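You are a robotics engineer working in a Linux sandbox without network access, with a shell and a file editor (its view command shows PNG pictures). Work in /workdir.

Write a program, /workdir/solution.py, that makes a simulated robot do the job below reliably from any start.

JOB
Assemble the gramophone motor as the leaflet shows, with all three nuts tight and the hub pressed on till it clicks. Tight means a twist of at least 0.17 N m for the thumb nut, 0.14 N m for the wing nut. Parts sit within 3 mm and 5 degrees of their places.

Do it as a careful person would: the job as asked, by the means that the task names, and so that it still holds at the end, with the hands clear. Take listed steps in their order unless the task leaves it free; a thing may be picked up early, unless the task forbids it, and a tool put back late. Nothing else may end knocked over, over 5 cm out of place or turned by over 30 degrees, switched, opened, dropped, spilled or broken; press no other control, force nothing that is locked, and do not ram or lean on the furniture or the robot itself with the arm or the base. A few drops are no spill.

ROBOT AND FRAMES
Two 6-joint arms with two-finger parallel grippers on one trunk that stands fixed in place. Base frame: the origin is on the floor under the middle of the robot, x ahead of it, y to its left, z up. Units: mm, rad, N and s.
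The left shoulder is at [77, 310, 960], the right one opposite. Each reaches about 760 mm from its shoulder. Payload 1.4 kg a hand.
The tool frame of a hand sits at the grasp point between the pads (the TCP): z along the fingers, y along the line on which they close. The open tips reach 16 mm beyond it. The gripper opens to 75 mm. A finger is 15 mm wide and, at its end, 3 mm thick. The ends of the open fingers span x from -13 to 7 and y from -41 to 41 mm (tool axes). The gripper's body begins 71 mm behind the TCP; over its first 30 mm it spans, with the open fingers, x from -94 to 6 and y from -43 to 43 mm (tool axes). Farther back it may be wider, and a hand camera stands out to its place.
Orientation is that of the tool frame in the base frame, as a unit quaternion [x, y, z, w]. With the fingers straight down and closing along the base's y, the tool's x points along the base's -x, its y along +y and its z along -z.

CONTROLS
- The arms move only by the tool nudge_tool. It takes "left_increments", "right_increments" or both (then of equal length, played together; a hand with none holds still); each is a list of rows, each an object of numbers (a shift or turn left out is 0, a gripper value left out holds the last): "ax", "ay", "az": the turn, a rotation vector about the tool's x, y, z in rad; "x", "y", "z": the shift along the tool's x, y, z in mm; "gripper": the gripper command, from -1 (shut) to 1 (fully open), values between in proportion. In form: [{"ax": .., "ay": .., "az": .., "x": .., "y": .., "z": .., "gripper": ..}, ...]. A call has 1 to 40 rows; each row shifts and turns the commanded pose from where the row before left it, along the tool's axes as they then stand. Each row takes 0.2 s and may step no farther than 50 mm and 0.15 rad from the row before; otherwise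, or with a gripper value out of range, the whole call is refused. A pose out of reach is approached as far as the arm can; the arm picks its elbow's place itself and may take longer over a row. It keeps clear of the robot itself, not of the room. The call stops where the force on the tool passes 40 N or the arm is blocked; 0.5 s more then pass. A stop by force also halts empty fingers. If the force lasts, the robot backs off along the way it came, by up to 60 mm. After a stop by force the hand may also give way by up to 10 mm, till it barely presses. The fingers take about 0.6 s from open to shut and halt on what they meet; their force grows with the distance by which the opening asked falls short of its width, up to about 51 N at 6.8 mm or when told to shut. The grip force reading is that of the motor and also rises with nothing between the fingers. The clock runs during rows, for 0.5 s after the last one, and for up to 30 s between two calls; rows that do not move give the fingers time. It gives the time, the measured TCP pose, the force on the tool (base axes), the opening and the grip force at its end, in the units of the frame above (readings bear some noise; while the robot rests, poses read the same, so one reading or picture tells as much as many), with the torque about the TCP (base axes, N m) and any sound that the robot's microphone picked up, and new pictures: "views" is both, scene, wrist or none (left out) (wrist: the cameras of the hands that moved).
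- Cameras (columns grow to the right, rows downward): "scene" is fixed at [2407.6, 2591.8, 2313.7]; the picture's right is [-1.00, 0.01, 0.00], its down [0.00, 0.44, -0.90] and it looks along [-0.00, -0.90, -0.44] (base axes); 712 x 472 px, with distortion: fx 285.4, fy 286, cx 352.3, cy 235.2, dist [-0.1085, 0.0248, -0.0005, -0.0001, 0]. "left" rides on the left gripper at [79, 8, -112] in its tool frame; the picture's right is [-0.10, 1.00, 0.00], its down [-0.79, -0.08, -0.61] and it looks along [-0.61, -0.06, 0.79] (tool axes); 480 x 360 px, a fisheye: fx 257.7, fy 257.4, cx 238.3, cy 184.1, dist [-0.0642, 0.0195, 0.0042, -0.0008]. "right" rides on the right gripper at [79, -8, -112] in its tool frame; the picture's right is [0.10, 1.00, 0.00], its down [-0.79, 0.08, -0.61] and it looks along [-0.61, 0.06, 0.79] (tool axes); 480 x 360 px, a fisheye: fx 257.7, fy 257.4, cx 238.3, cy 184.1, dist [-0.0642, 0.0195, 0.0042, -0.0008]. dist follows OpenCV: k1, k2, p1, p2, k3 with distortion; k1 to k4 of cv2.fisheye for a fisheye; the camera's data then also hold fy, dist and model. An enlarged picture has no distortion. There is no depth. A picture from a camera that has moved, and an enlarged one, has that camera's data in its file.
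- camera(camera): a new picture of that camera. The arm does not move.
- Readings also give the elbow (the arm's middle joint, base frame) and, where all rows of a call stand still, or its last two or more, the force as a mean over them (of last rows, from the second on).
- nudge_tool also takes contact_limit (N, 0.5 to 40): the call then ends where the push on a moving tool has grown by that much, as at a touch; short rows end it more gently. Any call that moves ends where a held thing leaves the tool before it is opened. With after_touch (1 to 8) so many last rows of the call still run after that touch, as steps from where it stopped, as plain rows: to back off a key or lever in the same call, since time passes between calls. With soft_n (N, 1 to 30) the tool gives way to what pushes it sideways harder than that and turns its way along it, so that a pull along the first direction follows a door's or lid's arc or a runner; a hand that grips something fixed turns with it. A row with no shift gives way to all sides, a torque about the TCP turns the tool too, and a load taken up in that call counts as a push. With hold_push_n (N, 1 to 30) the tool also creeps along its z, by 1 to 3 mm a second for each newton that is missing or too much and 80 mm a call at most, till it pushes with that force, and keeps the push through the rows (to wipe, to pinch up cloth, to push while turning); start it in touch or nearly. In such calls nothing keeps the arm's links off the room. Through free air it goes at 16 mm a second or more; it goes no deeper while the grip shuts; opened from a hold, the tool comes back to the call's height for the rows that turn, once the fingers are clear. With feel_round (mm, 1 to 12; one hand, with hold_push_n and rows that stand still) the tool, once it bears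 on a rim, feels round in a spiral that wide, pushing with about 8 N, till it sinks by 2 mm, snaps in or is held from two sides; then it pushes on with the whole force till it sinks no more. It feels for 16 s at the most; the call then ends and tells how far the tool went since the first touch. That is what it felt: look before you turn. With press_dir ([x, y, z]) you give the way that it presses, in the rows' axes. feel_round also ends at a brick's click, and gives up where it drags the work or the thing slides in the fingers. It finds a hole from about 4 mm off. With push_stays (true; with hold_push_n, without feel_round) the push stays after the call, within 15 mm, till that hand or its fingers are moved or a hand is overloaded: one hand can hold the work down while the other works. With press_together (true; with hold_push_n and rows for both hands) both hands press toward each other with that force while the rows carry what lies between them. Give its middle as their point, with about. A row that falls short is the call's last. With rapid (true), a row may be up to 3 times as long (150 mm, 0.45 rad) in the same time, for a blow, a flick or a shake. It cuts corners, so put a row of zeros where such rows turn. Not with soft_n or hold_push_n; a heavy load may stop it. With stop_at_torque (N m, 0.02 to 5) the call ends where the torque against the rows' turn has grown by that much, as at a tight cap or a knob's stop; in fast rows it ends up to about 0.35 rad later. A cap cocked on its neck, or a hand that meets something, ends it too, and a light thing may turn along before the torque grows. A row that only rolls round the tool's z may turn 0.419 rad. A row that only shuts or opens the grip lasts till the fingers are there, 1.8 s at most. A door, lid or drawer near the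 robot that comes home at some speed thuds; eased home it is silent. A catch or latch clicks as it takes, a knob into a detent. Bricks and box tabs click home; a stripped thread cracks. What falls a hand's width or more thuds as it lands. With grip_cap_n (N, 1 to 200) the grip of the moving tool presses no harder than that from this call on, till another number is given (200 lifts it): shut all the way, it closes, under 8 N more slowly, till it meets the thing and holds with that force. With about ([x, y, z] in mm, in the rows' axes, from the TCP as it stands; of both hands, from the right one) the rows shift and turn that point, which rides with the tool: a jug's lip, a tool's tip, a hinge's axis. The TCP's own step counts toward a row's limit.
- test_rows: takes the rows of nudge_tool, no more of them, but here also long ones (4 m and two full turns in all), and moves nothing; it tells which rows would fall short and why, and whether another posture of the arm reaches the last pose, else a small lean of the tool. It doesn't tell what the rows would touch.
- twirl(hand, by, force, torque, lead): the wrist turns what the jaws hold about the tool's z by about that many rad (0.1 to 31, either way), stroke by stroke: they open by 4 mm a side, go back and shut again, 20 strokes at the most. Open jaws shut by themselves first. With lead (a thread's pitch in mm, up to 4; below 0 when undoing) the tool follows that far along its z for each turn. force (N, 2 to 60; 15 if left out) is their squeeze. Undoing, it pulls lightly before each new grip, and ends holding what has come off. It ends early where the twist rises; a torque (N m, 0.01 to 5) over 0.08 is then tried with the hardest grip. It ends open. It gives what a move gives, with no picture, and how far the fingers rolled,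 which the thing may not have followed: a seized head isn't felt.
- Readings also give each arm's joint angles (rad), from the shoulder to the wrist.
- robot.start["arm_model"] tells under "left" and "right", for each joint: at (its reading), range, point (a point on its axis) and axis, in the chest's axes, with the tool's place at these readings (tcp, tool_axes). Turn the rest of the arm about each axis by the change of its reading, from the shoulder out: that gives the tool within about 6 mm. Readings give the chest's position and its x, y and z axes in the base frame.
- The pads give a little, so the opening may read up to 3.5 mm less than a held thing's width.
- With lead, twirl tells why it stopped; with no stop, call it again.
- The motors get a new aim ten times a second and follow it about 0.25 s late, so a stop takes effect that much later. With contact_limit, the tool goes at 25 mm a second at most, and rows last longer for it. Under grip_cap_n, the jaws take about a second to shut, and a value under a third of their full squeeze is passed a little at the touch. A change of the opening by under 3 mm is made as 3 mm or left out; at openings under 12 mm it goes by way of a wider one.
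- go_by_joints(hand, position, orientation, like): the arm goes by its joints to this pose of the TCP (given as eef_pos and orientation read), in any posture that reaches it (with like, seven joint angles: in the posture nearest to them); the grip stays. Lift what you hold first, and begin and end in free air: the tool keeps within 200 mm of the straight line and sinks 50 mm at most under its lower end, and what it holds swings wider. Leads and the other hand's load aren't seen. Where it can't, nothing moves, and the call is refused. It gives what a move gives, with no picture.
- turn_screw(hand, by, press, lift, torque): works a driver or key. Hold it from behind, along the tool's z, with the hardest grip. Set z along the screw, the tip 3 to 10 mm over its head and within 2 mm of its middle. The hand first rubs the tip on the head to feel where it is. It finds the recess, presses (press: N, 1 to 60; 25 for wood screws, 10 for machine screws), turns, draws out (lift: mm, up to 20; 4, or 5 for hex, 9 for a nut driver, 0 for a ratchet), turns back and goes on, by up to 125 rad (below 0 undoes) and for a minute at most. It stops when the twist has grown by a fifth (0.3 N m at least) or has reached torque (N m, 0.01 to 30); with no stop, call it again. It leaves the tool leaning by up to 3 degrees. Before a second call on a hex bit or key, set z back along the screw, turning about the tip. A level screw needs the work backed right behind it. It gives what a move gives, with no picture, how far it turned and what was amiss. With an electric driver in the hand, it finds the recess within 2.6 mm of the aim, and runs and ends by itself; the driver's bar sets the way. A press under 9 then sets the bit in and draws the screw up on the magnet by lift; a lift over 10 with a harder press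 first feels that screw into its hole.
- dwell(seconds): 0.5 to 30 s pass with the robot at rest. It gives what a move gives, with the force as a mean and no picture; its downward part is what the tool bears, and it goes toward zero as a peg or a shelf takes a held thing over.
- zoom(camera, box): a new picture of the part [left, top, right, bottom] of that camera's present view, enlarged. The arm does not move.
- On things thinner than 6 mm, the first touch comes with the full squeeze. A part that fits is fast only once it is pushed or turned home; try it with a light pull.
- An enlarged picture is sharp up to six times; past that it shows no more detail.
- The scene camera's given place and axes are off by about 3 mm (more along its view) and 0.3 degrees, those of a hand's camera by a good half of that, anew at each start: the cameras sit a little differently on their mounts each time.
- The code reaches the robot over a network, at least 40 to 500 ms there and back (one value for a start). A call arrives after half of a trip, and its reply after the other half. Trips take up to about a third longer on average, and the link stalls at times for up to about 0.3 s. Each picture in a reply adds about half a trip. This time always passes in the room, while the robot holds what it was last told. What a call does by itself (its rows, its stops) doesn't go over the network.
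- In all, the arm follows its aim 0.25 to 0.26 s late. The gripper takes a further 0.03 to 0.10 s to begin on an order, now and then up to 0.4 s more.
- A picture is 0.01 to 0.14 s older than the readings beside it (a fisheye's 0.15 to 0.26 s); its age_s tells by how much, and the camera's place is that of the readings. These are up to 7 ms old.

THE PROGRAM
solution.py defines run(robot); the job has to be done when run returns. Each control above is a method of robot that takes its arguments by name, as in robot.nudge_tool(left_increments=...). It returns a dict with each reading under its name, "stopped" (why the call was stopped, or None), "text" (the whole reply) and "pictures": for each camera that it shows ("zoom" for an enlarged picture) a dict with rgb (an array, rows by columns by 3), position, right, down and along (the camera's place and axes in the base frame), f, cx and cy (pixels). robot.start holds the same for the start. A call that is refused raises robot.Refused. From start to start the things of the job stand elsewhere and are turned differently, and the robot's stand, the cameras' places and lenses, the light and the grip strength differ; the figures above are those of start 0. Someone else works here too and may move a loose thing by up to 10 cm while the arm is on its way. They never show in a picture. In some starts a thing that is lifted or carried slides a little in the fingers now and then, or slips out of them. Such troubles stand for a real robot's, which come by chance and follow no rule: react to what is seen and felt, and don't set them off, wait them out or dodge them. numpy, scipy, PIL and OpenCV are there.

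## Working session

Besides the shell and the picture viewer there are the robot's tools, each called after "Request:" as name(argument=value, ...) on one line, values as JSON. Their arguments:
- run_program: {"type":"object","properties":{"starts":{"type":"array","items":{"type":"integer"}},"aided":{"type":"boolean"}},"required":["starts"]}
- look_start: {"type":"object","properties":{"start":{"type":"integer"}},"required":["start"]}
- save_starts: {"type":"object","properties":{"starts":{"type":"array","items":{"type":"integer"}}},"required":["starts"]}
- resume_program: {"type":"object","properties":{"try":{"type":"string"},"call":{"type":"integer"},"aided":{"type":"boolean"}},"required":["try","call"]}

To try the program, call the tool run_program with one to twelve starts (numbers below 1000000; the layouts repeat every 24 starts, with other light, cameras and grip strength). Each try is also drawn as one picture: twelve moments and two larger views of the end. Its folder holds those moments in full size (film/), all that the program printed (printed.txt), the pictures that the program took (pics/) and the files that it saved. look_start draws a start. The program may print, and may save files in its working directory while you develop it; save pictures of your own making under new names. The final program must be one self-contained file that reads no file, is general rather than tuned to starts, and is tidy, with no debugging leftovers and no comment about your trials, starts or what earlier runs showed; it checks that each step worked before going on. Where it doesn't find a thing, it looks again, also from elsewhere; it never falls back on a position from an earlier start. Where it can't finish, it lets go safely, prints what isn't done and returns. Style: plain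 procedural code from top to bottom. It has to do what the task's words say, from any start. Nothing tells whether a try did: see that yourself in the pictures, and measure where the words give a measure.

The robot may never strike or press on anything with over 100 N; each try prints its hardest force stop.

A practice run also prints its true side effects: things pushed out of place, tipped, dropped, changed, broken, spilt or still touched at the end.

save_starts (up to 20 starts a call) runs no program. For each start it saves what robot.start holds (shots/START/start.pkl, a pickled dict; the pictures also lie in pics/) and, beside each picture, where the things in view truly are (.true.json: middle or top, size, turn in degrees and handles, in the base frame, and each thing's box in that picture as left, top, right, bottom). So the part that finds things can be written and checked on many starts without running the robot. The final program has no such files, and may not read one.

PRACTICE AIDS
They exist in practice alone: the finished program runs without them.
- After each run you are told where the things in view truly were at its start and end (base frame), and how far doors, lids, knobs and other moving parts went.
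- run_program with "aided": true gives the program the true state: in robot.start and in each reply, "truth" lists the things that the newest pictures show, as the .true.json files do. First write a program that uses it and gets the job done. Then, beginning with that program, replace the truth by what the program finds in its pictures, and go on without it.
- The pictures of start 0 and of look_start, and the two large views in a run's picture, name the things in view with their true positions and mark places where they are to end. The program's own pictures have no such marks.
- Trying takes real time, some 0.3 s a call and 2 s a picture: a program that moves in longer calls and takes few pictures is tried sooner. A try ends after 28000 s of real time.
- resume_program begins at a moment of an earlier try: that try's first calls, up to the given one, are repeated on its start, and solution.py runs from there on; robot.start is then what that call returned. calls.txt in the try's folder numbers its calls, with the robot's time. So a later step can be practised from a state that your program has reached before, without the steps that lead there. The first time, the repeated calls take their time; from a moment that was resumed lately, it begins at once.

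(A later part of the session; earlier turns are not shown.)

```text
truly, at the start (base frame, mm): spring barrel middle [599.0, 173.0, 768.0], turned 8.0 degrees; second wheel middle [570.0, -220.0, 788.0], turned -90.0 degrees; turntable spindle middle [570.0, -370.0, 805.0], turned -90.0 degrees; governor middle [570.0, -300.0, 789.0], turned -90.0 degrees; speed brake middle [497.0, -360.0, 790.0], turned -90.0 degrees; pillar middle [490.0, -235.0, 791.0], turned -90.0 degrees; pillar middle [490.0, -295.0, 791.0], turned -90.0 degrees; motor bridge middle [475.0, 233.0, 771.0], turned -90.0 degrees; pawl middle [316.0, 19.0, 745.0], turned 81.0 degrees; ratchet wheel middle [699.0, 238.0, 744.0], turned 111.0 degrees; thumb nut middle [364.0, 135.0, 759.0], turned -159.0 degrees; thumb nut middle [409.0, -283.0, 759.0], turned -120.0 degrees; wing nut middle [406.0, 175.0, 760.0], turned -2.0 degrees; turntable hub middle [590.0, 2.0, 768.0], turned 57.0 degrees; bridge rest middle [475.0, 233.0, 757.0], turned -90.0 degrees; motor bed middle [465.0, -35.0, 804.0], turned -90.0 degrees
truly, at the end (base frame, mm): spring barrel middle [465.0, 15.0, 786.0], turned -45.0 degrees; second wheel middle [465.0, -30.0, 798.0], turned -38.0 degrees; turntable spindle middle [465.0, -66.0, 813.0], turned -45.0 degrees; governor middle [465.0, -94.0, 799.0], turned -15.0 degrees; speed brake middle [437.0, -94.0, 798.0], turned -90.0 degrees; pillar middle [465.0, 65.0, 799.0], turned -36.0 degrees; pillar middle [465.0, -135.0, 799.0], turned -126.0 degrees; motor bridge middle [465.0, -35.0, 839.0], turned -90.0 degrees; pawl middle [469.0, -10.0, 843.0], turned -89.0 degrees; ratchet wheel middle [465.0, 15.0, 842.0], turned 55.0 degrees; thumb nut middle [465.0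, 65.0, 845.0], turned -170.0 degrees; thumb nut middle [465.0, -135.0, 845.0], turned -112.0 degrees; wing nut middle [465.0, 15.0, 857.0], turned -179.0 degrees; turntable hub middle [464.0, -65.0, 861.0], turned 74.0 degrees; bridge rest middle [475.0, 233.0, 757.0], turned -90.0 degrees; peg board middle [529.0, -295.0, 767.0], turned -90.0 degrees
[-0.  1. -0.] yaw -179.0 tilt 0
[592 t=1061 r=2402/1965] checkpoint wing nut
[592 t=1061 r=2403/1965] PLAN hub left cost 2.6 leans 36 35 from [128.1   36.12  16.21] w48 to SEAT
[593 t=1065 r=2404/1967]   travel left miss [-1.4  3.  -3.5  0.   0.4  0.7] gap 68.0 
[594 t=1065 r=2406/1968]   ov186 identify left ['hub'] [128.1   36.12  16.21] -> True (hub merit 0.71 score 0.71 [125.7  37.1  16.3] head -68 tilt 0 TRUE [125.  37.  16.] d [-1. -0. -0.] yaw 57.0 tilt 0)
[596 t=1068 r=2409/1970]   ov187 refit left hub score 0.73/845 moved [-1.  -1.6  1.1 -0.1 -0.1  0. ] [124.7  35.4  17.4] head -62 tilt 0 TRUE [125.  37.  16.] d [ 0.  2. -1.] yaw 57.0 tilt 0
[597 t=1069 r=2410/1971]     steer drop 0.0 miss [-0.3 -2.2  0.1 -0.2 -0.  -0.1] z 25.7 slack 0.9 Fz 1.1
[598 t=1070 r=2410/1972]     steer drop 0.0 miss [ 0.7  0.3 -0.5 -0.2 -0.2  0. ] z 26.3 slack 1.5 Fz 0.4
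[599 t=1072 r=2414/1976]   took hub True gap 46.6 grip force 57.2
[601 t=1076 r=2420/1982]   travel left miss [ 2.8  0.4  8.  -0.6 -0.8  0.4] gap 46.6 weight 1.2
[602 t=1076 r=2421/1983]   ov188 held hub True score 0.61 moved [-0.4  0.1 -0.1 -0.2 -0.2  0.1] gap 46.6 [ -3.  -31.1 127.5] head -46 tilt 1 TRUE [ -2. -30. 126.] d [ 1.  1. -2.] yaw 73.0 tilt 1
[603 t=1076 r=2423/1984]   ov189 bed_offset left score 0.52/1271 moved [-1.2 -0.3  1.9 -0.2 -0.2  0.1] 
[604 t=1078 r=2425/1986]     steer drop 0.0 miss [-0.6 -0.5 -0.5 -0.2  0.3  0. ] z 142.0 slack -5.1 Fz -1.9
[605 t=1078 r=2426/1987]   ov190 bed_offset left score 0.52/1288 moved [ 0.1 -0.1 -0.1 -0.   0.   0. ] 
[606 t=1080 r=2427/1988]     steer drop 6.0 miss [ 0.2 -1.2  4.   0.1  0.1 -0.1] z 137.6 slack -3.4 Fz -0.3
[607 t=1081 r=2428/1989]     steer drop 2.8 miss [ 0.9 -0.2  0.6  0.1  0.1 -0.2] z 137.0 slack -1.2 Fz -0.3
[608 t=1082 r=2429/1990]     steer drop 2.2 miss [-0.2 -0.3  0.4  0.2  0.2 -0.3] z 136.6 slack 0.6 Fz -0.4
[609 t=1084 r=2435/1996]     steer drop 8.2 miss [ 0.2 -1.8 13.6 -0.3 -0.2 -0.1] z 123.0 slack 4.7 Fz 0.1
[609 t=1084 r=2435/1996]   touch_down True goal [ -4.88 -27.83 120.37]
[610 t=1086 r=2442/2003]   lowered, height -0.2
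[613 t=1090 r=2470/2031] HEARD snap
[613 t=1092 r=2470/2031]   pressed True [ 3.1 -2.9 14.5]
[617 t=1098 r=2490/2051]   ov191 bed_offset left score 0.52/1034 moved [-0.9  1.2  1.2 -0.2 -0.2  0.1] 
[618 t=1098 r=2492/2052]   ov192 HEIGHT hub -1.3 score 0.67 [  0.3 -31.1 108.7] head -45 tilt 1 TRUE [ -1. -30. 109.] d [-1.  1.  0.] yaw 74.0 tilt 1
[618 t=1098 r=2492/2052] checkpoint hub
The motor is assembled.

start 178: the program ran to its end; ended at 1160 s after 620 calls; force stops 0; side effects: none; picture: runs/050_start178/film.png
truly, at the start (base frame, mm): spring barrel middle [601.0, 170.0, 768.0], turned 150.0 degrees; second wheel middle [570.0, -220.0, 788.0], turned -90.0 degrees; turntable spindle middle [570.0, -370.0, 805.0], turned -90.0 degrees; governor middle [570.0, -300.0, 789.0], turned -90.0 degrees; speed brake middle [497.0, -360.0, 790.0], turned -90.0 degrees; pillar middle [490.0, -235.0, 791.0], turned -90.0 degrees; pillar middle [490.0, -295.0, 791.0], turned -90.0 degrees; motor bridge middle [475.0, 233.0, 771.0], turned -90.0 degrees; pawl middle [311.0, -188.0, 745.0], turned -146.0 degrees; ratchet wheel middle [583.0, 294.0, 756.0], turned 17.0 degrees; thumb nut middle [355.0, -186.0, 759.0], turned -142.0 degrees; thumb nut middle [412.0, -356.0, 759.0], turned -109.0 degrees; wing nut middle [309.0, -39.0, 749.0], turned -161.0 degrees; turntable hub middle [604.0, 36.0, 768.0], turned -109.0 degrees; bridge rest middle [475.0, 233.0, 757.0], turned -90.0 degrees; peg board middle [530.0, -295.0, 767.0], turned -90.0 degrees
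truly, at the end (base frame, mm): spring barrel middle [465.0, 15.0, 786.0], turned 77.0 degrees; second wheel middle [465.0, -30.0, 798.0], turned -37.0 degrees; turntable spindle middle [465.0, -66.0, 813.0], turned -45.0 degrees; governor middle [464.0, -94.0, 799.0], turned -15.0 degrees; speed brake middle [436.0, -94.0, 798.0], turned -90.0 degrees; pillar middle [465.0, 65.0, 799.0], turned -38.0 degrees; pillar middle [465.0, -136.0, 799.0], turned -126.0 degrees; motor bridge middle [465.0, -36.0, 839.0], turned -90.0 degrees; pawl middle [468.0, -12.0, 843.0], turned -89.0 degrees; ratchet wheel middle [465.0, 15.0, 842.0], turned -52.0 degrees; thumb nut middle [465.0, 65.0, 845.0], turned -127.0 degrees; thumb nut middle [465.0, -135.0, 845.0], turned -109.0 degrees; wing nut middle [465.0, 15.0, 857.0], turned 121.0 degrees; turntable hub middle [465.0, -66.0, 861.0], turned -116.0 degrees; bridge rest middle [475.0, 233.0, 757.0], turned -90.0 degrees; peg board middle [529.0, -295.0, 767.0], turned -90.0 degrees
305]   ov177 HEIGHT wing nut 1.1 score 0.57 [  0.2  50.4 105.6] head 31 tilt 0 TRUE [  0.  50. 105.] d [-0. -0. -1.] yaw 121.0 tilt 0
[593 t=1110 r=2668/2305] checkpoint wing nut
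[593 t=1110 r=2669/2305] PLAN hub left cost 2.4 leans 35 35 from [141.01  69.47  15.76] w48 to SEAT
[594 t=1116 r=2671/2307]   travel left miss [ 1.8  0.2  3.4 -0.3 -0.2 -0. ] gap 67.7 
[595 t=1116 r=2673/2308]   ov178 identify left ['hub'] [141.01  69.47  15.76] -> True (hub merit 0.63 score 0.64 [141.4  70.1  16.8] head -39 tilt 0 TRUE [139.  71.  16.] d [-2.  1. -1.] yaw -109.0 tilt 0)
[597 t=1119 r=2676/2311]   ov179 refit left hub score 0.69/857 moved [-1.9 -1.4  0.7  0.1 -0.2  0. ] [139.5  68.8  17.5] head -38 tilt 0 TRUE [139.  71.  16.] d [-1.  2. -1.] yaw -109.0 tilt 0
[598 t=1121 r=2677/2312]     steer drop 0.0 miss [ 0.6 -1.5 -1.9  0.2 -0.1  0.1] z 27.7 slack 4.0 Fz 1.1
[599 t=1122 r=2678/2313]     steer drop 0.0 miss [-0.5 -0.2  0.1  0.2 -0.   0.1] z 25.8 slack 3.5 Fz 1.9
[600 t=1124 r=2684/2319]   took hub True gap 46.6 grip force 56.3
[602 t=1128 r=2693/2328]   travel left miss [ 0.8 -3.1  3.6 -0.3 -0.8 -0.2] gap 46.6 weight 1.2
[603 t=1128 r=2694/2329]   ov180 held hub True score 0.66 moved [-0.  -0.1 -0.   0.  -0.  -0. ] gap 46.6 [ -0.5 -28.  132. ] head -45 tilt 1 TRUE [  0. -27. 131.] d [ 1.  1. -1.] yaw -116.0 tilt 1
[604 t=1128 r=2696/2330]   ov181 bed_offset left score 0.56/951 moved [-1.9 -0.7  2.1 -0.1 -0.3  0. ] 
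[605 t=1131 r=2698/2332]     steer drop 0.0 miss [ 0.2 -0.6 -0.3  0.  -0.3  0.2] z 142.3 slack -2.5 Fz -2.4
[606 t=1131 r=2699/2333]   ov182 bed_offset left score 0.55/950 moved [-0.3 -0.3 -0.1  0.  -0.  -0. ] 
[607 t=1133 r=2700/2335]     steer drop 6.0 miss [-1.   0.7  1.5  0.3  0.2  0.2] z 140.8 slack 2.0 Fz -0.6
[608 t=1135 r=2702/2336]     steer drop 5.5 miss [ 0.3 -0.2  6.  -0.2  0.5 -0.2] z 134.8 slack 1.3 Fz -0.8
[609 t=1137 r=2707/2341]     steer drop 6.0 miss [-0.2 -0.8  7.8 -0.4  0.1  0.1] z 127.0 slack 8.2 Fz -1.3
[609 t=1137 r=2707/2341]   touch_down True goal [ -5.15 -29.08 120.84]
[610 t=1139 r=2716/2350]   lowered, height -1.1
[614 t=1146 r=2754/2388] HEARD snap
[614 t=1147 r=2754/2388]   pressed True [-1.4 -0.2 20. ]
[618 t=1154 r=2774/2408]   ov183 bed_offset left score 0.56/1008 moved [-0.5  0.9  1.2 -0.2 -0.4  0.2] 
[619 t=1154 r=2776/2409]   ov184 HEIGHT hub -1.4 score 0.72 [  1.1 -31.7 108.6] head -45 tilt 0 TRUE [  0. -31. 109.] d [-1.  1.  0.] yaw -116.0 tilt 0
[619 t=1154 r=2776/2409] checkpoint hub
The motor is assembled.

start 168: the program ran to its end; ended at 1097 s after 706 calls; force stops 0; side effects: none; picture: runs/050_start168/film.png
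truly, at the start (base frame, mm): spring barrel middle [570.0, 165.0, 768.0], turned -90.0 degrees; second wheel middle [570.0, -220.0, 788.0], turned -90.0 degrees; turntable spindle middle [570.0, -370.0, 805.0], turned -90.0 degrees; governor middle [570.0, -300.0, 789.0], turned -90.0 degrees; speed brake middle [497.0, -360.0, 790.0], turned -90.0 degrees; pillar middle [490.0, -235.0, 791.0], turned -90.0 degrees; pillar middle [490.0, -295.0, 791.0], turned -90.0 degrees; motor bridge middle [475.0, 233.0, 771.0], turned -90.0 degrees; pawl middle [348.0, 209.0, 757.0], turned 122.0 degrees; ratchet wheel middle [692.0, 223.0, 744.0], turned -110.0 degrees; thumb nut middle [395.0, 201.0, 759.0], turned 89.0 degrees; thumb nut middle [331.0, -186.0, 759.0], turned 10.0 degrees; wing nut middle [340.0, 34.0, 760.0], turned -109.0 degrees; turntable hub middle [622.0, 67.0, 768.0], turned 104.0 degrees; bridge rest middle [475.0, 233.0, 757.0], turned -90.0 degrees; peg board middle [530.0, -295.0, 767.0], turned -90.0 degrees
truly, at the end (base frame, mm): spring barrel middle [464.0, 15.0, 786.0], turned -137.0 degrees; second wheel middle [465.0, -30.0, 798.0], turned -35.0 degrees; turntable spindle middle [465.0, -66.0, 813.0], turned -46.0 degrees; governor middle [465.0, -94.0, 799.0], turned -15.0 degrees; speed brake middle [436.0, -94.0, 798.0], turned -90.0 degrees; pillar middle [465.0, 65.0, 799.0], turned -59.0 degrees; pillar middle [465.0, -136.0, 799.0], turned 180.0 degrees; motor bridge middle [465.0, -36.0, 839.0], turned -90.0 degrees; pawl middle [469.0, -12.0, 843.0], turned -90.0 degrees; ratchet wheel middle [465.0, 15.0, 842.0], turned -150.0 degrees; thumb nut middle [465.0, 65.0, 845.0], turned -111.0 degrees; thumb nut middle [465.0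, -135.0, 845.0], turned -2.0 degrees; wing nut middle [465.0, 15.0, 857.0], turned 135.0 degrees; turntable hub middle [464.0, -66.0, 861.0], turned 78.0 degrees; bridge rest middle [475.0, 233.0, 757.0], turned -90.0 degrees; peg board middle [534.0, -279.0, 767.0], turned -94.0 degrees
-0. -1.  0.] yaw 135.0 tilt 0
[677 t=1055 r=2558/2156] checkpoint wing nut
[677 t=1055 r=2559/2156] PLAN hub left cost 2.2 leans 31 30 from [159.82 101.99  16.16] w48 to SEAT
[678 t=1058 r=2561/2158]   travel left miss [-1.1  1.7 -2.9 -0.4  0.2  0. ] gap 67.8 
[679 t=1058 r=2562/2159]   ov204 identify left ['hub'] [159.82 101.99  16.16] -> True (hub merit 0.55 score 0.61 [158.  103.1  15.5] head -17 tilt 0 TRUE [157. 102.  16.] d [-1. -1.  0.] yaw 104.0 tilt 0)
[681 t=1061 r=2565/2161]   ov205 refit left hub score 0.64/896 moved [ 1.  -0.9  2.1  0.  -0.2 -0.1] [159.1 102.3  17.7] head -19 tilt 0 TRUE [157. 102.  16.] d [-2. -0. -2.] yaw 104.0 tilt 0
[682 t=1062 r=2566/2162]     steer drop 0.0 miss [ 1.9 -0.2  0.2 -0.1 -0.3  0.3] z 26.2 slack 1.8 Fz 1.0
[683 t=1063 r=2566/2162]     steer drop 0.0 miss [ 0.1  0.5  0.6  0.  -0.1  0. ] z 25.9 slack 1.3 Fz -0.8
[684 t=1064 r=2571/2167]   took hub True gap 47.1 grip force 51.2
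[686 t=1069 r=2578/2174]   travel left miss [ 1.4 -2.8  4.5 -0.5 -0.8  0. ] gap 47.1 weight 1.4
[687 t=1069 r=2579/2175]   ov206 held hub True score 0.62 moved [-0.8 -0.1 -0.4 -0.1  0.   0. ] gap 47.1 [ -1.7 -29.2 131.6] head -45 tilt 1 TRUE [ -1. -28. 130.] d [ 1.  1. -2.] yaw 79.0 tilt 1
[688 t=1069 r=2580/2176]   ov207 bed_offset left score 0.58/961 moved [-1.2 -0.2  2.1  0.  -0.2  0.1] 
[689 t=1071 r=2582/2177]     steer drop 0.0 miss [-0.3 -1.   0.8 -0.   0.2  0. ] z 139.0 slack -4.4 Fz -2.4
[690 t=1071 r=2583/2178]   ov208 bed_offset left score 0.58/958 moved [-0.1  0.2  0.2 -0.   0.  -0. ] 
[691 t=1072 r=2584/2179]     steer drop 5.6 miss [-0.6  0.4  2.5  0.1  0.4  0.1] z 136.5 slack -1.2 Fz -1.4
[692 t=1073 r=2585/2180]     steer drop 3.1 miss [-0.2  0.8  2.6  0.1  0.5  0.2] z 133.9 slack -0.7 Fz -0.4
[693 t=1074 r=2586/2181]     steer drop 0.4 miss [-0.1  0.  -0.7  0.2  0.1  0.2] z 134.6 slack 0.3 Fz -1.4
[694 t=1076 r=2591/2186]     steer drop 7.6 miss [-0.  -0.3  7.9 -0.1 -0.1 -0.1] z 126.7 slack 9.0 Fz -0.3
[694 t=1076 r=2591/2186]   touch_down True goal [ -4.69 -27.5  118.96]
[695 t=1077 r=2599/2194]   lowered, height -0.6
[700 t=1085 r=2641/2236] HEARD snap
[700 t=1086 r=2641/2236]   pressed True [ 1.8 -1.9 22.5]
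[704 t=1092 r=2663/2258]   ov209 bed_offset left score 0.60/1022 moved [-0.8  1.3  2.3 -0.  -0.2  0.2] 
[705 t=1092 r=2665/2259]   ov210 HEIGHT hub -2.6 score 0.72 [  0.6 -32.1 107.4] head -45 tilt 0 TRUE [ -1. -31. 109.] d [-2.  1.  2.] yaw 78.0 tilt 0
[705 t=1092 r=2665/2259] checkpoint hub
The motor is assembled.

start 169: the program ran to its end; ended at 1085 s after 606 calls; force stops 0; side effects: none; picture: runs/050_start169/film.png
truly, at the start (base frame, mm): spring barrel middle [664.0, 239.0, 756.0], turned 113.0 degrees; second wheel middle [570.0, -220.0, 788.0], turned -90.0 degrees; turntable spindle middle [570.0, -370.0, 805.0], turned -90.0 degrees; governor middle [570.0, -300.0, 789.0], turned -90.0 degrees; speed brake middle [497.0, -360.0, 790.0], turned -90.0 degrees; pillar middle [490.0, -235.0, 791.0], turned -90.0 degrees; pillar middle [490.0, -295.0, 791.0], turned -90.0 degrees; motor bridge middle [475.0, 233.0, 771.0], turned -90.0 degrees; pawl middle [361.0, 141.0, 757.0], turned 121.0 degrees; ratchet wheel middle [558.0, 176.0, 756.0], turned 27.0 degrees; thumb nut middle [344.0, -198.0, 759.0], turned -60.0 degrees; thumb nut middle [367.0, 208.0, 759.0], turned -106.0 degrees; wing nut middle [314.0, -77.0, 750.0], turned -179.0 degrees; turntable hub middle [615.0, 6.0, 768.0], turned -164.0 degrees; motor bed middle [465.0, -35.0, 804.0], turned -90.0 degrees; bridge rest middle [475.0, 233.0, 757.0], turned -90.0 degrees
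truly, at the end (base frame, mm): spring barrel middle [465.0, 15.0, 786.0], turned 56.0 degrees; second wheel middle [465.0, -30.0, 798.0], turned -31.0 degrees; turntable spindle middle [465.0, -66.0, 813.0], turned -59.0 degrees; governor middle [464.0, -94.0, 799.0], turned -15.0 degrees; speed brake middle [436.0, -94.0, 798.0], turned -90.0 degrees; pillar middle [465.0, 65.0, 799.0], turned -19.0 degrees; pillar middle [465.0, -135.0, 799.0], turned -176.0 degrees; motor bridge middle [465.0, -35.0, 839.0], turned -90.0 degrees; pawl middle [469.0, -11.0, 843.0], turned -89.0 degrees; ratchet wheel middle [465.0, 15.0, 842.0], turned -36.0 degrees; thumb nut middle [465.0, -135.0, 845.0], turned -69.0 degrees; thumb nut middle [465.0, 65.0, 845.0], turned -127.0 degrees; wing nut middle [465.0, 15.0, 857.0], turned 120.0 degrees; turntable hub middle [465.0, -66.0, 861.0], turned -166.0 degrees; bridge rest middle [475.0, 233.0, 757.0], turned -90.0 degrees; peg board middle [529.0, -295.0, 767.0], turned -90.0 degrees
. -0.] yaw 120.0 tilt 0
[578 t=1039 r=2488/2036] checkpoint wing nut
[578 t=1039 r=2488/2036] PLAN hub left cost 2.9 leans 40 40 from [151.39  41.3   16.16] w48 to SEAT
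[579 t=1043 r=2491/2039]   travel left miss [ 0.   2.  -4.2  0.2  0.5  0. ] gap 67.5 
[580 t=1043 r=2492/2039]   ov181 identify left ['hub'] [151.39  41.3   16.16] -> True (hub merit 0.52 score 0.61 [151.1  41.7  16.3] head -54 tilt 0 TRUE [150.  41.  16.] d [-1. -1. -0.] yaw -164.0 tilt 0)
[582 t=1046 r=2495/2042]   ov182 refit left hub score 0.71/830 moved [-1.1 -1.9  1.  -0.2  0.   0. ] [149.9  39.8  17.3] head -43 tilt 0 TRUE [150.  41.  16.] d [ 0.  1. -1.] yaw -164.0 tilt 0
[583 t=1048 r=2496/2043]     steer drop 0.0 miss [ 0.  -2.1 -0.2  0.  -0.1  0. ] z 25.3 slack 0.4 Fz 0.2
[584 t=1049 r=2497/2044]     steer drop 0.0 miss [-0.8  1.1 -0.9  0.  -0.   0. ] z 26.1 slack 1.4 Fz 0.6
[585 t=1050 r=2502/2049]   took hub True gap 46.9 grip force 55.0
[587 t=1055 r=2510/2057]   travel left miss [ 1.6 -1.3  8.9 -0.8 -0.9  0.6] gap 46.9 weight 1.3
[588 t=1055 r=2511/2058]   ov183 held hub True score 0.66 moved [-0.2 -0.  -0.  -0.  -0.1  0. ] gap 46.9 [ -1.2 -29.1 126.6] head -46 tilt 1 TRUE [ -2. -29. 125.] d [-1.  0. -2.] yaw -166.0 tilt 1
[589 t=1055 r=2513/2059]   ov184 bed_offset left score 0.52/1262 moved [-0.8  0.5  1.6 -0.1 -0.2  0. ] 
[590 t=1058 r=2515/2061]     steer drop 0.0 miss [-0.6  0.4 -1.8 -0.2 -0.1  0. ] z 143.5 slack -4.3 Fz -0.9
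[591 t=1058 r=2516/2062]   ov185 bed_offset left score 0.53/1262 moved [-0.4 -0.4  0.2  0.1  0.1  0. ] 
[592 t=1059 r=2518/2064]     steer drop 6.0 miss [ 1.4 -0.6  4.5 -0.1 -0.   0.3] z 138.4 slack -3.5 Fz -1.1
[593 t=1060 r=2519/2065]     steer drop 3.0 miss [-0.3  0.5 -0.9  0.3  0.3 -0.2] z 139.3 slack 0.5 Fz -1.1
[594 t=1061 r=2520/2066]     steer drop 3.9 miss [ 0.2 -0.5  4.   0.2  0.4 -0.1] z 135.4 slack 0.4 Fz -0.2
[595 t=1063 r=2527/2073]     steer drop 6.5 miss [ 0.1 -1.9  9.6 -0.1 -0.1 -0.1] z 125.7 slack 6.9 Fz -0.3
[595 t=1063 r=2527/2073]   touch_down True goal [ -4.84 -27.27 120.89]
[596 t=1065 r=2536/2082]   lowered, height -0.9
[600 t=1072 r=2573/2119] HEARD snap
[600 t=1074 r=2573/2119]   pressed True [-1.3  0.8 19.4]
[604 t=1080 r=2596/2142]   ov186 bed_offset left score 0.52/1040 moved [-0.3  0.8  1.  -0.2 -0.3 -0.1] 
[605 t=1080 r=2597/2143]   ov187 HEIGHT hub -1.1 score 0.69 [  0.7 -31.7 108.9] head -45 tilt 0 TRUE [  0. -31. 109.] d [-1.  1.  0.] yaw -166.0 tilt 0
[605 t=1080 r=2597/2143] checkpoint hub
The motor is assembled.

start 170: the program ran to its end; ended at 912 s after 564 calls; force stops 0; side effects: none; picture: runs/050_start170/film.png
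truly, at the start (base frame, mm): spring barrel middle [623.0, 223.0, 768.0], turned 45.0 degrees; second wheel middle [570.0, -270.0, 788.0], turned -90.0 degrees; turntable spindle middle [570.0, -420.0, 805.0], turned -90.0 degrees; governor middle [570.0, -350.0, 789.0], turned -90.0 degrees; speed brake middle [497.0, -410.0, 790.0], turned -90.0 degrees; pillar middle [490.0, -285.0, 791.0], turned -90.0 degrees; pillar middle [490.0, -345.0, 791.0], turned -90.0 degrees; motor bridge middle [475.0, 183.0, 771.0], turned -90.0 degrees; pawl middle [341.0, -14.0, 757.0], turned 74.0 degrees; ratchet wheel middle [593.0, 44.0, 756.0], turned -95.0 degrees; thumb nut middle [411.0, -416.0, 759.0], turned -180.0 degrees; thumb nut middle [411.0, -297.0, 759.0], turned -51.0 degrees; wing nut middle [391.0, 87.0, 760.0], turned -32.0 degrees; turntable hub middle [594.0, -62.0, 768.0], turned -126.0 degrees; bridge rest middle [475.0, 183.0, 757.0], turned -90.0 degrees; motor bed middle [465.0, -85.0, 804.0], turned -90.0 degrees
truly, at the end (base frame, mm): spring barrel middle [465.0, -35.0, 786.0], turned -15.0 degrees; second wheel middle [465.0, -80.0, 798.0], turned -15.0 degrees; turntable spindle middle [465.0, -116.0, 813.0], turned -45.0 degrees; governor middle [464.0, -144.0, 799.0], turned -14.0 degrees; speed brake middle [436.0, -144.0, 798.0], turned -90.0 degrees; pillar middle [465.0, 15.0, 799.0], turned -15.0 degrees; pillar middle [465.0, -186.0, 799.0], turned -164.0 degrees; motor bridge middle [465.0, -85.0, 839.0], turned -90.0 degrees; pawl middle [469.0, -61.0, 843.0], turned -88.0 degrees; ratchet wheel middle [464.0, -35.0, 842.0], turned -150.0 degrees; thumb nut middle [465.0, -185.0, 845.0], turned -158.0 degrees; thumb nut middle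 [465.0, 15.0, 845.0], turned -25.0 degrees; wing nut middle [465.0, -35.0, 857.0], turned 180.0 degrees; turntable hub middle [465.0, -115.0, 861.0], turned -162.0 degrees; peg board middle [529.0, -345.0, 767.0], turned -90.0 degrees; bridge rest middle [475.0, 183.0, 757.0], turned -90.0 degrees

[537 t=875 r=2267/1861]   ov171 HEIGHT wing nut 0.9 score 0.60 [ -0.   50.4 105.4] head 90 tilt 0 TRUE [  0.  50. 105.] d [ 0. -0. -0.] yaw 180.0 tilt 0
[537 t=875 r=2267/1861] checkpoint wing nut
[537 t=875 r=2268/1861] PLAN hub right cost 2.8 leans 40 40 from [129.03  19.62  15.98] w48 to SEAT
[538 t=878 r=2269/1863]   travel right miss [-4.1 -1.5 -5.3  0.3  0.8  0.2] gap 67.8 
[539 t=878 r=2270/1864]   ov172 identify right ['hub'] [129.03  19.62  15.98] -> True (hub merit 0.66 score 0.66 [130.3  24.8  16.7] head 79 tilt 0 TRUE [129.  23.  16.] d [-1. -2. -1.] yaw -126.0 tilt 0)
[541 t=881 r=2273/1866]   ov173 refit right hub score 0.69/832 moved [-0.2 -0.4  1.2  0.2 -0.1  0. ] [130.2  24.5  18. ] head 66 tilt 0 TRUE [129.  23.  16.] d [-1. -1. -2.] yaw -126.0 tilt 0
[542 t=882 r=2274/1866]     steer drop 0.0 miss [ 0.4  2.1  0.4 -0.  -0.1  0. ] z 25.4 slack 0.5 Fz 0.9
[543 t=883 r=2274/1867]     steer drop 0.0 miss [ 1.4 -0.   0.2  0.  -0.2  0.1] z 25.7 slack 0.5 Fz 0.9
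[544 t=884 r=2278/1871]   took hub True gap 46.8 grip force 57.3
[546 t=888 r=2285/1878]   travel right miss [ 3.4  0.4  7.2  0.2 -0.7  0. ] gap 46.8 weight 0.8
[547 t=888 r=2286/1878]   ov174 held hub True score 0.57 moved [-0.1  0.3  0.  -0.1 -0.   0.1] gap 46.8 [ -3.3 -31.2 128.7] head 30 tilt 1 TRUE [ -4. -33. 127.] d [-1. -2. -2.] yaw -162.0 tilt 1
[548 t=888 r=2287/1879]   ov175 bed_offset right score 0.56/1427 moved [-1.3  0.1  1.5 -0.  -0.3 -0.1] 
[549 t=890 r=2288/1881]     steer drop 0.0 miss [ 0.3  0.3 -1.2  0.2 -0.2  0.2] z 141.2 slack -3.6 Fz 0.1
[550 t=890 r=2289/1881]   ov176 bed_offset right score 0.56/1420 moved [ 1.3 -0.3  0.3 -0.2 -0.2 -0.2] 
[551 t=891 r=2290/1882]     steer drop 6.0 miss [ 0.2  0.6  1.6 -0.4  0.1  0.2] z 139.7 slack 0.9 Fz -0.2
[552 t=892 r=2291/1883]     steer drop 5.9 miss [-0.5 -0.3  4.6 -0.3  0.   0.2] z 135.1 slack 2.2 Fz 0.0
[553 t=894 r=2297/1889]     steer drop 7.8 miss [ 1.9  0.1 12.9  0.1  0.  -0.2] z 122.2 slack 4.5 Fz -0.9
[553 t=894 r=2297/1889]   touch_down True goal [ -5.72 -34.61 119.34]
[554 t=896 r=2304/1896]   lowered, height 0.5
[558 t=901 r=2333/1925] HEARD snap
[558 t=903 r=2333/1925]   pressed True [ 0.7 -0.2 18.6]
[562 t=908 r=2351/1943]   ov177 bed_offset right score 0.57/1453 moved [-0.8 -1.4  0.9 -0.1 -0.2 -0.2] 
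[563 t=908 r=2353/1944]   ov178 HEIGHT hub -1.0 score 0.63 [  0.9 -29.3 109. ] head 30 tilt 1 TRUE [  0. -30. 109.] d [-1. -1. -0.] yaw -162.0 tilt 0
[563 t=908 r=2353/1944] checkpoint hub
The motor is assembled.

start 171: the program ran to its end; ended at 1046 s after 578 calls; force stops 0; side effects: none; picture: runs/050_start171/film.png
truly, at the start (base frame, mm): spring barrel middle [570.0, 165.0, 768.0], turned -90.0 degrees; second wheel middle [570.0, -220.0, 788.0], turned -90.0 degrees; turntable spindle middle [570.0, -370.0, 805.0], turned -90.0 degrees; governor middle [570.0, -300.0, 789.0], turned -90.0 degrees; speed brake middle [497.0, -360.0, 790.0], turned -90.0 degrees; pillar middle [490.0, -235.0, 791.0], turned -90.0 degrees; pillar middle [490.0, -295.0, 791.0], turned -90.0 degrees; motor bridge middle [475.0, 233.0, 771.0], turned -90.0 degrees; pawl middle [438.0, -280.0, 757.0], turned 161.0 degrees; ratchet wheel middle [700.0, 216.0, 744.0], turned 127.0 degrees; thumb nut middle [413.0, 145.0, 759.0], turned -148.0 degrees; thumb nut middle [337.0, 160.0, 759.0], turned 165.0 degrees; wing nut middle [396.0, 262.0, 760.0], turned -128.0 degrees; turntable hub middle [555.0, 301.0, 768.0], turned -33.0 degrees; peg board middle [530.0, -295.0, 767.0], turned -90.0 degrees; bridge rest middle [475.0, 233.0, 757.0], turned -90.0 degrees
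truly, at the end (base frame, mm): spring barrel middle [465.0, 15.0, 786.0], turned -139.0 degrees; second wheel middle [464.0, -30.0, 798.0], turned -35.0 degrees; turntable spindle middle [464.0, -66.0, 813.0], turned -45.0 degrees; governor middle [464.0, -94.0, 799.0], turned -15.0 degrees; speed brake middle [437.0, -94.0, 798.0], turned -90.0 degrees; pillar middle [465.0, 65.0, 799.0], turned -38.0 degrees; pillar middle [465.0, -136.0, 799.0], turned 173.0 degrees; motor bridge middle [465.0, -35.0, 839.0], turned -90.0 degrees; pawl middle [469.0, -11.0, 843.0], turned -89.0 degrees; ratchet wheel middle [465.0, 15.0, 842.0], turned 68.0 degrees; thumb nut middle [465.0, -135.0, 845.0], turned 159.0 degrees; thumb nut middle [465.0, 65.0, 845.0], turned 142.0 degrees; wing nut middle [465.0, 15.0, 857.0], turned 136.0 degrees; turntable hub middle [464.0, -66.0, 861.0], turned -74.0 degrees; bridge rest middle [475.0, 233.0, 757.0], turned -90.0 degrees; peg board middle [529.0, -296.0, 767.0], turned -90.0 degrees
2436/2116]   ov170 HEIGHT wing nut 1.0 score 0.62 [  0.4  50.2 105.5] head 46 tilt 0 TRUE [  0.  50. 105.] d [-0. -0. -0.] yaw 136.0 tilt 0
[551 t=999 r=2436/2116] checkpoint wing nut
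[551 t=999 r=2436/2116] PLAN hub left cost 1.7 leans 31 30 from [ 90.56 337.49  15.85] w48 to SEAT
[552 t=1004 r=2438/2119]   travel left miss [-0.5  0.2 -0.5 -0.3 -0.7  0. ] gap 67.9 
[553 t=1004 r=2440/2120]   ov171 identify left ['hub'] [ 90.56 337.49  15.85] -> True (hub merit 0.66 score 0.70 [ 90.7 337.6  15.8] head 1 tilt 0 TRUE [ 90. 336.  16.] d [-1. -2.  0.] yaw -33.0 tilt 0)
[555 t=1007 r=2443/2122]   ov172 refit left hub score 0.70/898 moved [-0.6 -1.6  0.2  0.3 -0.1 -0. ] [ 90.2 336.   16.1] head -4 tilt 0 TRUE [ 90. 336.  16.] d [-0.  0. -0.] yaw -33.0 tilt 0
[556 t=1008 r=2444/2123]     steer drop 0.0 miss [-0.1 -1.4 -1.9  0.2  0.2  0.2] z 26.8 slack 2.6 Fz 0.4
[557 t=1009 r=2445/2124]     steer drop 0.0 miss [-0.4 -0.   0.3  0.3 -0.1 -0.2] z 24.6 slack 2.0 Fz -0.9
[558 t=1011 r=2450/2129]   took hub True gap 46.4 grip force 60.0
[560 t=1017 r=2460/2140]   travel left miss [ 2.2 -0.9 -1.  -0.2 -0.2  0.1] gap 46.4 weight 0.9
[561 t=1017 r=2461/2141]   ov173 held hub True score 0.64 moved [-0.1 -0.2 -0.2 -0.2  0.2  0.1] gap 46.4 [ -2.1 -30.3 137.5] head -45 tilt 0 TRUE [ -2. -29. 137.] d [ 0.  1. -0.] yaw -74.0 tilt 0
[562 t=1017 r=2463/2142]   ov174 bed_offset left score 0.59/969 moved [-1.4 -0.1  1.1 -0.2 -0.3  0.1] 
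[563 t=1020 r=2465/2144]     steer drop 0.0 miss [ 0.  -0.4  0.1 -0.3 -0.2  0.2] z 140.1 slack -0.2 Fz -1.5
[564 t=1020 r=2466/2145]   ov175 bed_offset left score 0.58/959 moved [-0.2  0.3  0.  -0.  -0.   0. ] 
[565 t=1022 r=2468/2147]     steer drop 6.0 miss [ 0.3 -0.8  7.9 -0.2 -0.2  0.1] z 132.1 slack -2.3 Fz -1.7
[566 t=1023 r=2469/2148]     steer drop 0.3 miss [ 0.1 -0.6 -0.3 -0.2 -0.2  0.1] z 132.4 slack -1.6 Fz -1.3
[567 t=1025 r=2475/2153]     steer drop 5.2 miss [ 0.3 -0.9  9.6 -0.2 -0.1  0. ] z 122.8 slack 2.2 Fz -1.4
[567 t=1025 r=2475/2153]   touch_down True goal [ -4.46 -27.73 119.22]
[568 t=1026 r=2482/2160]   lowered, height -0.5
[572 t=1032 r=2525/2203] HEARD snap
[572 t=1034 r=2525/2203]   pressed True [-1.8  1.9 19.9]
[576 t=1041 r=2548/2226]   ov176 bed_offset left score 0.59/1042 moved [-0.6  1.   0.6 -0.2 -0.2  0.1] 
[577 t=1041 r=2550/2228]   ov177 HEIGHT hub -0.8 score 0.71 [ -0.3 -31.9 109.2] head -45 tilt 1 TRUE [ -1. -31. 109.] d [-1.  1. -0.] yaw -74.0 tilt 1
[577 t=1041 r=2550/2228] checkpoint hub
The motor is assembled.

start 172: the program ran to its end; ended at 1090 s after 728 calls; force stops 0; side effects: none; picture: runs/050_start172/film.png
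truly, at the start (base frame, mm): spring barrel middle [651.0, 140.0, 763.0], turned -109.0 degrees; second wheel middle [570.0, -320.0, 788.0], turned -90.0 degrees; turntable spindle middle [570.0, -470.0, 805.0], turned -90.0 degrees; governor middle [570.0, -400.0, 789.0], turned -90.0 degrees; speed brake middle [497.0, -460.0, 790.0], turned -90.0 degrees; pillar middle [490.0, -335.0, 791.0], turned -90.0 degrees; pillar middle [490.0, -395.0, 791.0], turned -90.0 degrees; motor bridge middle [475.0, 133.0, 771.0], turned -90.0 degrees; pawl middle [341.0, -98.0, 757.0], turned -80.0 degrees; ratchet wheel middle [542.0, 34.0, 756.0], turned 171.0 degrees; thumb nut middle [422.0, -470.0, 759.0], turned 100.0 degrees; thumb nut middle [398.0, -413.0, 759.0], turned -27.0 degrees; wing nut middle [390.0, 159.0, 760.0], turned 77.0 degrees; turntable hub middle [587.0, -78.0, 768.0], turned 28.0 degrees; bridge rest middle [475.0, 133.0, 757.0], turned -90.0 degrees; motor bed middle [465.0, -135.0, 804.0], turned -90.0 degrees
truly, at the end (base frame, mm): spring barrel middle [464.0, -85.0, 786.0], turned -120.0 degrees; second wheel middle [465.0, -130.0, 798.0], turned -15.0 degrees; turntable spindle middle [464.0, -166.0, 813.0], turned -61.0 degrees; governor middle [464.0, -194.0, 799.0], turned 9.0 degrees; speed brake middle [436.0, -195.0, 798.0], turned -90.0 degrees; pillar middle [465.0, -35.0, 799.0], turned -15.0 degrees; pillar middle [465.0, -236.0, 799.0], turned -173.0 degrees; motor bridge middle [465.0, -135.0, 839.0], turned -90.0 degrees; pawl middle [468.0, -111.0, 843.0], turned -88.0 degrees; ratchet wheel middle [465.0, -85.0, 842.0], turned 128.0 degrees; thumb nut middle [465.0, -235.0, 845.0], turned 112.0 degrees; thumb nut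 middle [465.0, -35.0, 845.0], turned 11.0 degrees; wing nut middle [465.0, -85.0, 857.0], turned 30.0 degrees; turntable hub middle [463.0, -167.0, 861.0], turned -19.0 degrees; peg board middle [529.0, -395.0, 767.0], turned -90.0 degrees; motor bed middle [465.0, -135.0, 804.0], turned -90.0 degrees
2305]   ov210 bed_offset right score 0.72/1130 moved [ 0.1  0.5 -0.9 -0.1 -0.1 -0.1] 
[702 t=1051 r=2708/2306]   ov211 HEIGHT wing nut 2.2 score 0.57 [  0.   50.  106.7] head 120 tilt 0 TRUE [  0.  50. 105.] d [-0.  0. -2.] yaw 30.0 tilt 0
[702 t=1051 r=2708/2306] checkpoint wing nut
[702 t=1051 r=2709/2306] PLAN hub right cost 1.9 leans 30 30 from [125.48  56.83  16.25] w48 to SEAT
[703 t=1057 r=2712/2309]   travel right miss [ 0.8  0.7 -2.5 -0.1 -0.4  0.3] gap 67.8 
[704 t=1057 r=2714/2310]   ov212 identify right ['hub'] [125.48  56.83  16.25] -> True (hub merit 0.61 score 0.66 [124.7  57.6  16.8] head 61 tilt 0 TRUE [122.  57.  16.] d [-3. -1. -1.] yaw 28.0 tilt 0)
[706 t=1060 r=2717/2312]   ov213 refit right hub score 0.70/886 moved [-1.2  1.3  1.5 -0.1 -0.5  0. ] [123.5  58.9  18.4] head 62 tilt 0 TRUE [122.  57.  16.] d [-1. -2. -2.] yaw 28.0 tilt 0
[707 t=1061 r=2718/2313]     steer drop 0.0 miss [ 0.5  1.1  0.3 -0.3 -0.4  0. ] z 26.8 slack 1.6 Fz 2.2
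[708 t=1062 r=2723/2319]   took hub True gap 46.4 grip force 56.9
[710 t=1067 r=2730/2325]   travel right miss [ 2.6  1.1  3.4  0.  -1.1 -0.2] gap 46.4 weight 1.6
[711 t=1067 r=2730/2326]   ov214 held hub True score 0.61 moved [ 0.8  0.2  0.6  0.2  0.1 -0.1] gap 46.4 [ -3.  -32.5 131.8] head 15 tilt 1 TRUE [ -4. -32. 131.] d [-1.  1. -1.] yaw -19.0 tilt 1
[712 t=1067 r=2732/2327]   ov215 bed_offset right score 0.58/1407 moved [-0.2 -1.1  1.1  0.1 -0.3 -0.3] 
[713 t=1069 r=2733/2328]     steer drop 0.0 miss [ 0.4 -0.4  0.3  0.1 -0.2 -0.1] z 141.8 slack -2.6 Fz -0.4
[714 t=1069 r=2734/2329]   ov216 bed_offset right score 0.58/1408 moved [-0.4  0.4  0.5 -0.   0.   0.2] 
[715 t=1070 r=2736/2330]     steer drop 6.0 miss [-1.1 -0.2  3.5 -0.2  0.2  0.3] z 138.8 slack 0.5 Fz -1.3
[716 t=1071 r=2736/2331]     steer drop 2.7 miss [ 0.  -0.4  2.3 -0.1  0.2  0.2] z 136.6 slack 0.9 Fz -0.9
[717 t=1073 r=2741/2336]     steer drop 6.9 miss [ 0.6  0.5  9.4 -0.1 -0.   0.2] z 127.1 slack 4.8 Fz 0.2
[717 t=1073 r=2741/2336]   touch_down True goal [ -6.03 -33.47 121.6 ]
[718 t=1074 r=2747/2342]   lowered, height -0.9
[722 t=1080 r=2777/2372] HEARD snap
[722 t=1081 r=2777/2372]   pressed True [ 2.1  1.4 18.9]
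[726 t=1087 r=2795/2389]   ov217 bed_offset right score 0.60/1436 moved [-0.5 -1.   1.   0.1 -0.3 -0. ] 
[727 t=1087 r=2796/2390]   ov218 HEIGHT hub -1.3 score 0.70 [ -0.3 -31.  108.7] head 15 tilt 1 TRUE [ -2. -32. 109.] d [-2. -1.  0.] yaw -19.0 tilt 1
[727 t=1087 r=2796/2390] checkpoint hub
The motor is assembled.
```

```bash
cd /workdir && cp -r src old/src_050 && python3 tmp/sum.py 050 | sed -E 's/ h-?[0-2]\.[0-9]//g; s/\([-0-9]+,[-0-9]+\)//g' | cut -c1-700
```

```text
050_start168 c705 t1092 r2665 
   survey@75 | barrel@99 l+w | spindl@123 r+ | second@146 r+ | govern@183 r--+ | brake@208 r+ | Lpilla@277 r+ww h20.0 h10.0 hNone lx l+www | Rpilla@319 r FINDx r-+w | bridge@346 l+w | Lthumb@441 l SLIP FIND lx lS l-+ h5.5 | Rthumb@495 r+ h5.7 | pawl@555 lS r---+ | ratche@577 l+ | wing n@677 l--+ h7.2 | hub@705 l+ |  !! The motor is assembled. 
050_start169 c605 t1080 r2597 
   survey@78 | barrel@115 lS l+ | spindl@136 r+ | second@161 r+ | govern@185 r+ | brake@207 r+ | Lpilla@235 r+www | Rpilla@258 r+ | bridge@281 l+ | Lthumb@345 l-+ h6.9 | Rthumb@406 r-+ h3.9 | pawl@454 lS r-+ | ratche@476 l+ | wing n@578 rS l++ h7.4 | hub@605 l+ |  !! The motor is assembled. 
050_start170 c563 t908 r2353 
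   survey@80 | barrel@102 l+ | spindl@124 r+ | second@147 r+ | govern@169 r+ | brake@195 r+ | Lpilla@217 r+ | Rpilla@258 r--+ | bridge@289 l-+ | Lthumb@347 r+ h7.1 | Rthumb@402 r+ h6.3 | pawl@426 r+ | ratche@450 l+ | wing n@537 rx r-+ h8.2 | hub@563 r+ |  !! The motor is assembled. 
050_start171 c577 t1041 r2550 
   survey@68 | barrel@107 l--+ | spindl@128 r+ | second@150 r+ | govern@173 r+ | brake@193 r+ | Lpilla@221 r+www | Rpilla@254 r-+ | bridge@281 l+ | Lthumb@354 l---+ h5.5 | Rthumb@409 r+ h5.1 | pawl@447 rS l+ | ratche@469 l+ | wing n@551 l-+ h8.3 | hub@577 l+ |  !! The motor is assembled. 
050_start172 c727 t1087 r2796 
   survey@86 | barrel@149 lS r--+w | spindl@169 r+ | second@191 r+ | govern@221 r-+ | brake@278 r----+ | Lpilla@301 r+ | Rpilla@331 r-+ | bridge@368 l-+ | Lthumb@422 r+ h5.6 | Rthumb@476 r+ h6.0 | pawl@546 r+ r+ r+ | ratche@570 l+ | wing n@702 l-----+-+ h9.0 | hub@727 r+ |  !! The motor is assembled. 
050_start174 c627 t1245 r2752 
   survey@77 | barrel@100 l+ | spindl@123 r+ | second@144 r+ | govern@167 r+ | brake@191 r+ | Lpilla@215 r+ | Rpilla@242 r+www | bridge@269 l+w | Lthumb@348 lx l---+ h8.0 | Rthumb@412 r-+ h6.1 | pawl@460 lS l-+ | ratche@484 l+w | wing n@601 l------+ h8.0 | hub@627 l+ |  !! The motor is assembled. 
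050_start175 c618 t1098 r2492 
   survey@83 | barrel@106 l+ | spindl@128 r+ | second@150 r+ | govern@172 r+ | brake@207 r--+ | Lpilla@241 r-+ | Rpilla@279 r-+w | bridge@305 l+ | Lthumb@364 l+ h6.5 | Rthumb@418 r+ h5.3 | pawl@484 rSx rS SLIP FIND rS r-+ | ratche@508 l+ | wing n@592 r++ h8.1 | hub@618 l+ |  !! The motor is assembled. 
050_start178 c619 t1154 r2776 
   survey@67 | barrel@116 l---+ | spindl@143 r+ | second@164 r+ | govern@187 r+ | brake@208 r+ | Lpilla@230 r+ | Rpilla@254 r+w | bridge@290 l-+ | Lthumb@346 r+ h6.5 | Rthumb@404 r+ h4.8 | pawl@452 rSx lS l+ | ratche@474 l+ | wing n@593 rS l+--+ h7.7 | hub@619 l+ |  !! The motor is assembled. 
050_start185 c636 t1092 r2656 
   survey@80 | barrel@105 l+ | spindl@127 r+ | second@149 r+ | govern@172 r+ | brake@205 r--+ | Lpilla@228 r+ | Rpilla@269 r--+ | bridge@295 l+ | Lthumb@350 lx l+ h5.8 | Rthumb@440 rx r-----+ h6.8 | pawl@481 rS l+ | ratche@519 l--+ | wing n@609 lx l+-+ h8.0 | hub@636 l+ |  !! The motor is assembled. 
050_start189 c765 t1134 r2845 
   survey@68 | barrel@92 l+ | spindl@117 r+ | second@141 r+ | govern@166 r+ | brake@219 r----+ | Lpilla@242 r+ | Rpilla@275 r-+ | bridge@317 l--+ | Lthumb@376 r+ h6.3 | Rthumb@430 r+ h6.1 | pawl@467 rS l+ | ratche@512 l+www+ | wing n@740 rS rS r-+-------------+ h8.0 | hub@765 l+ |  !! The motor is assembled. 
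050_start190 c676 t1204 r2765 
   survey@70 | barrel@94 l+w | spindl@123 r-+ | second@145 r+ | govern@168 r+ | brake@190 r+ | Lpilla@218 r+ww | Rpilla@246 r+www | bridge@269 l+ | Lthumb@324 l+ h6.2 | Rthumb@378 r+ h5.8 | pawl@502 rSx rSx rSx rS SLIP FIND rS rSx rSx rS rS r--+ | ratche@544 l--+ | wing n@649 lS l--+ h7.4 | hub@676 r+ |  !! The motor is assembled. 
050_start191 c630 t960 r2347 
   survey@75 | barrel@139 l-----+ | spindl@161 r+ | second@197 r FINDx r+ | govern@221 r+ | brake@244 r+ | Lpilla@273 r-+ | Rpilla@301 r+www | bridge@325 l+ | Lthumb@394 lx l FINDx l+ h6.5 | Rthumb@455 r-+ h3.2 | pawl@482 lSx r+ | ratche@509 l+w | wing n@604 lx l--+ h7.8 | hub@630 l+ |  !! The motor is assembled. 
```

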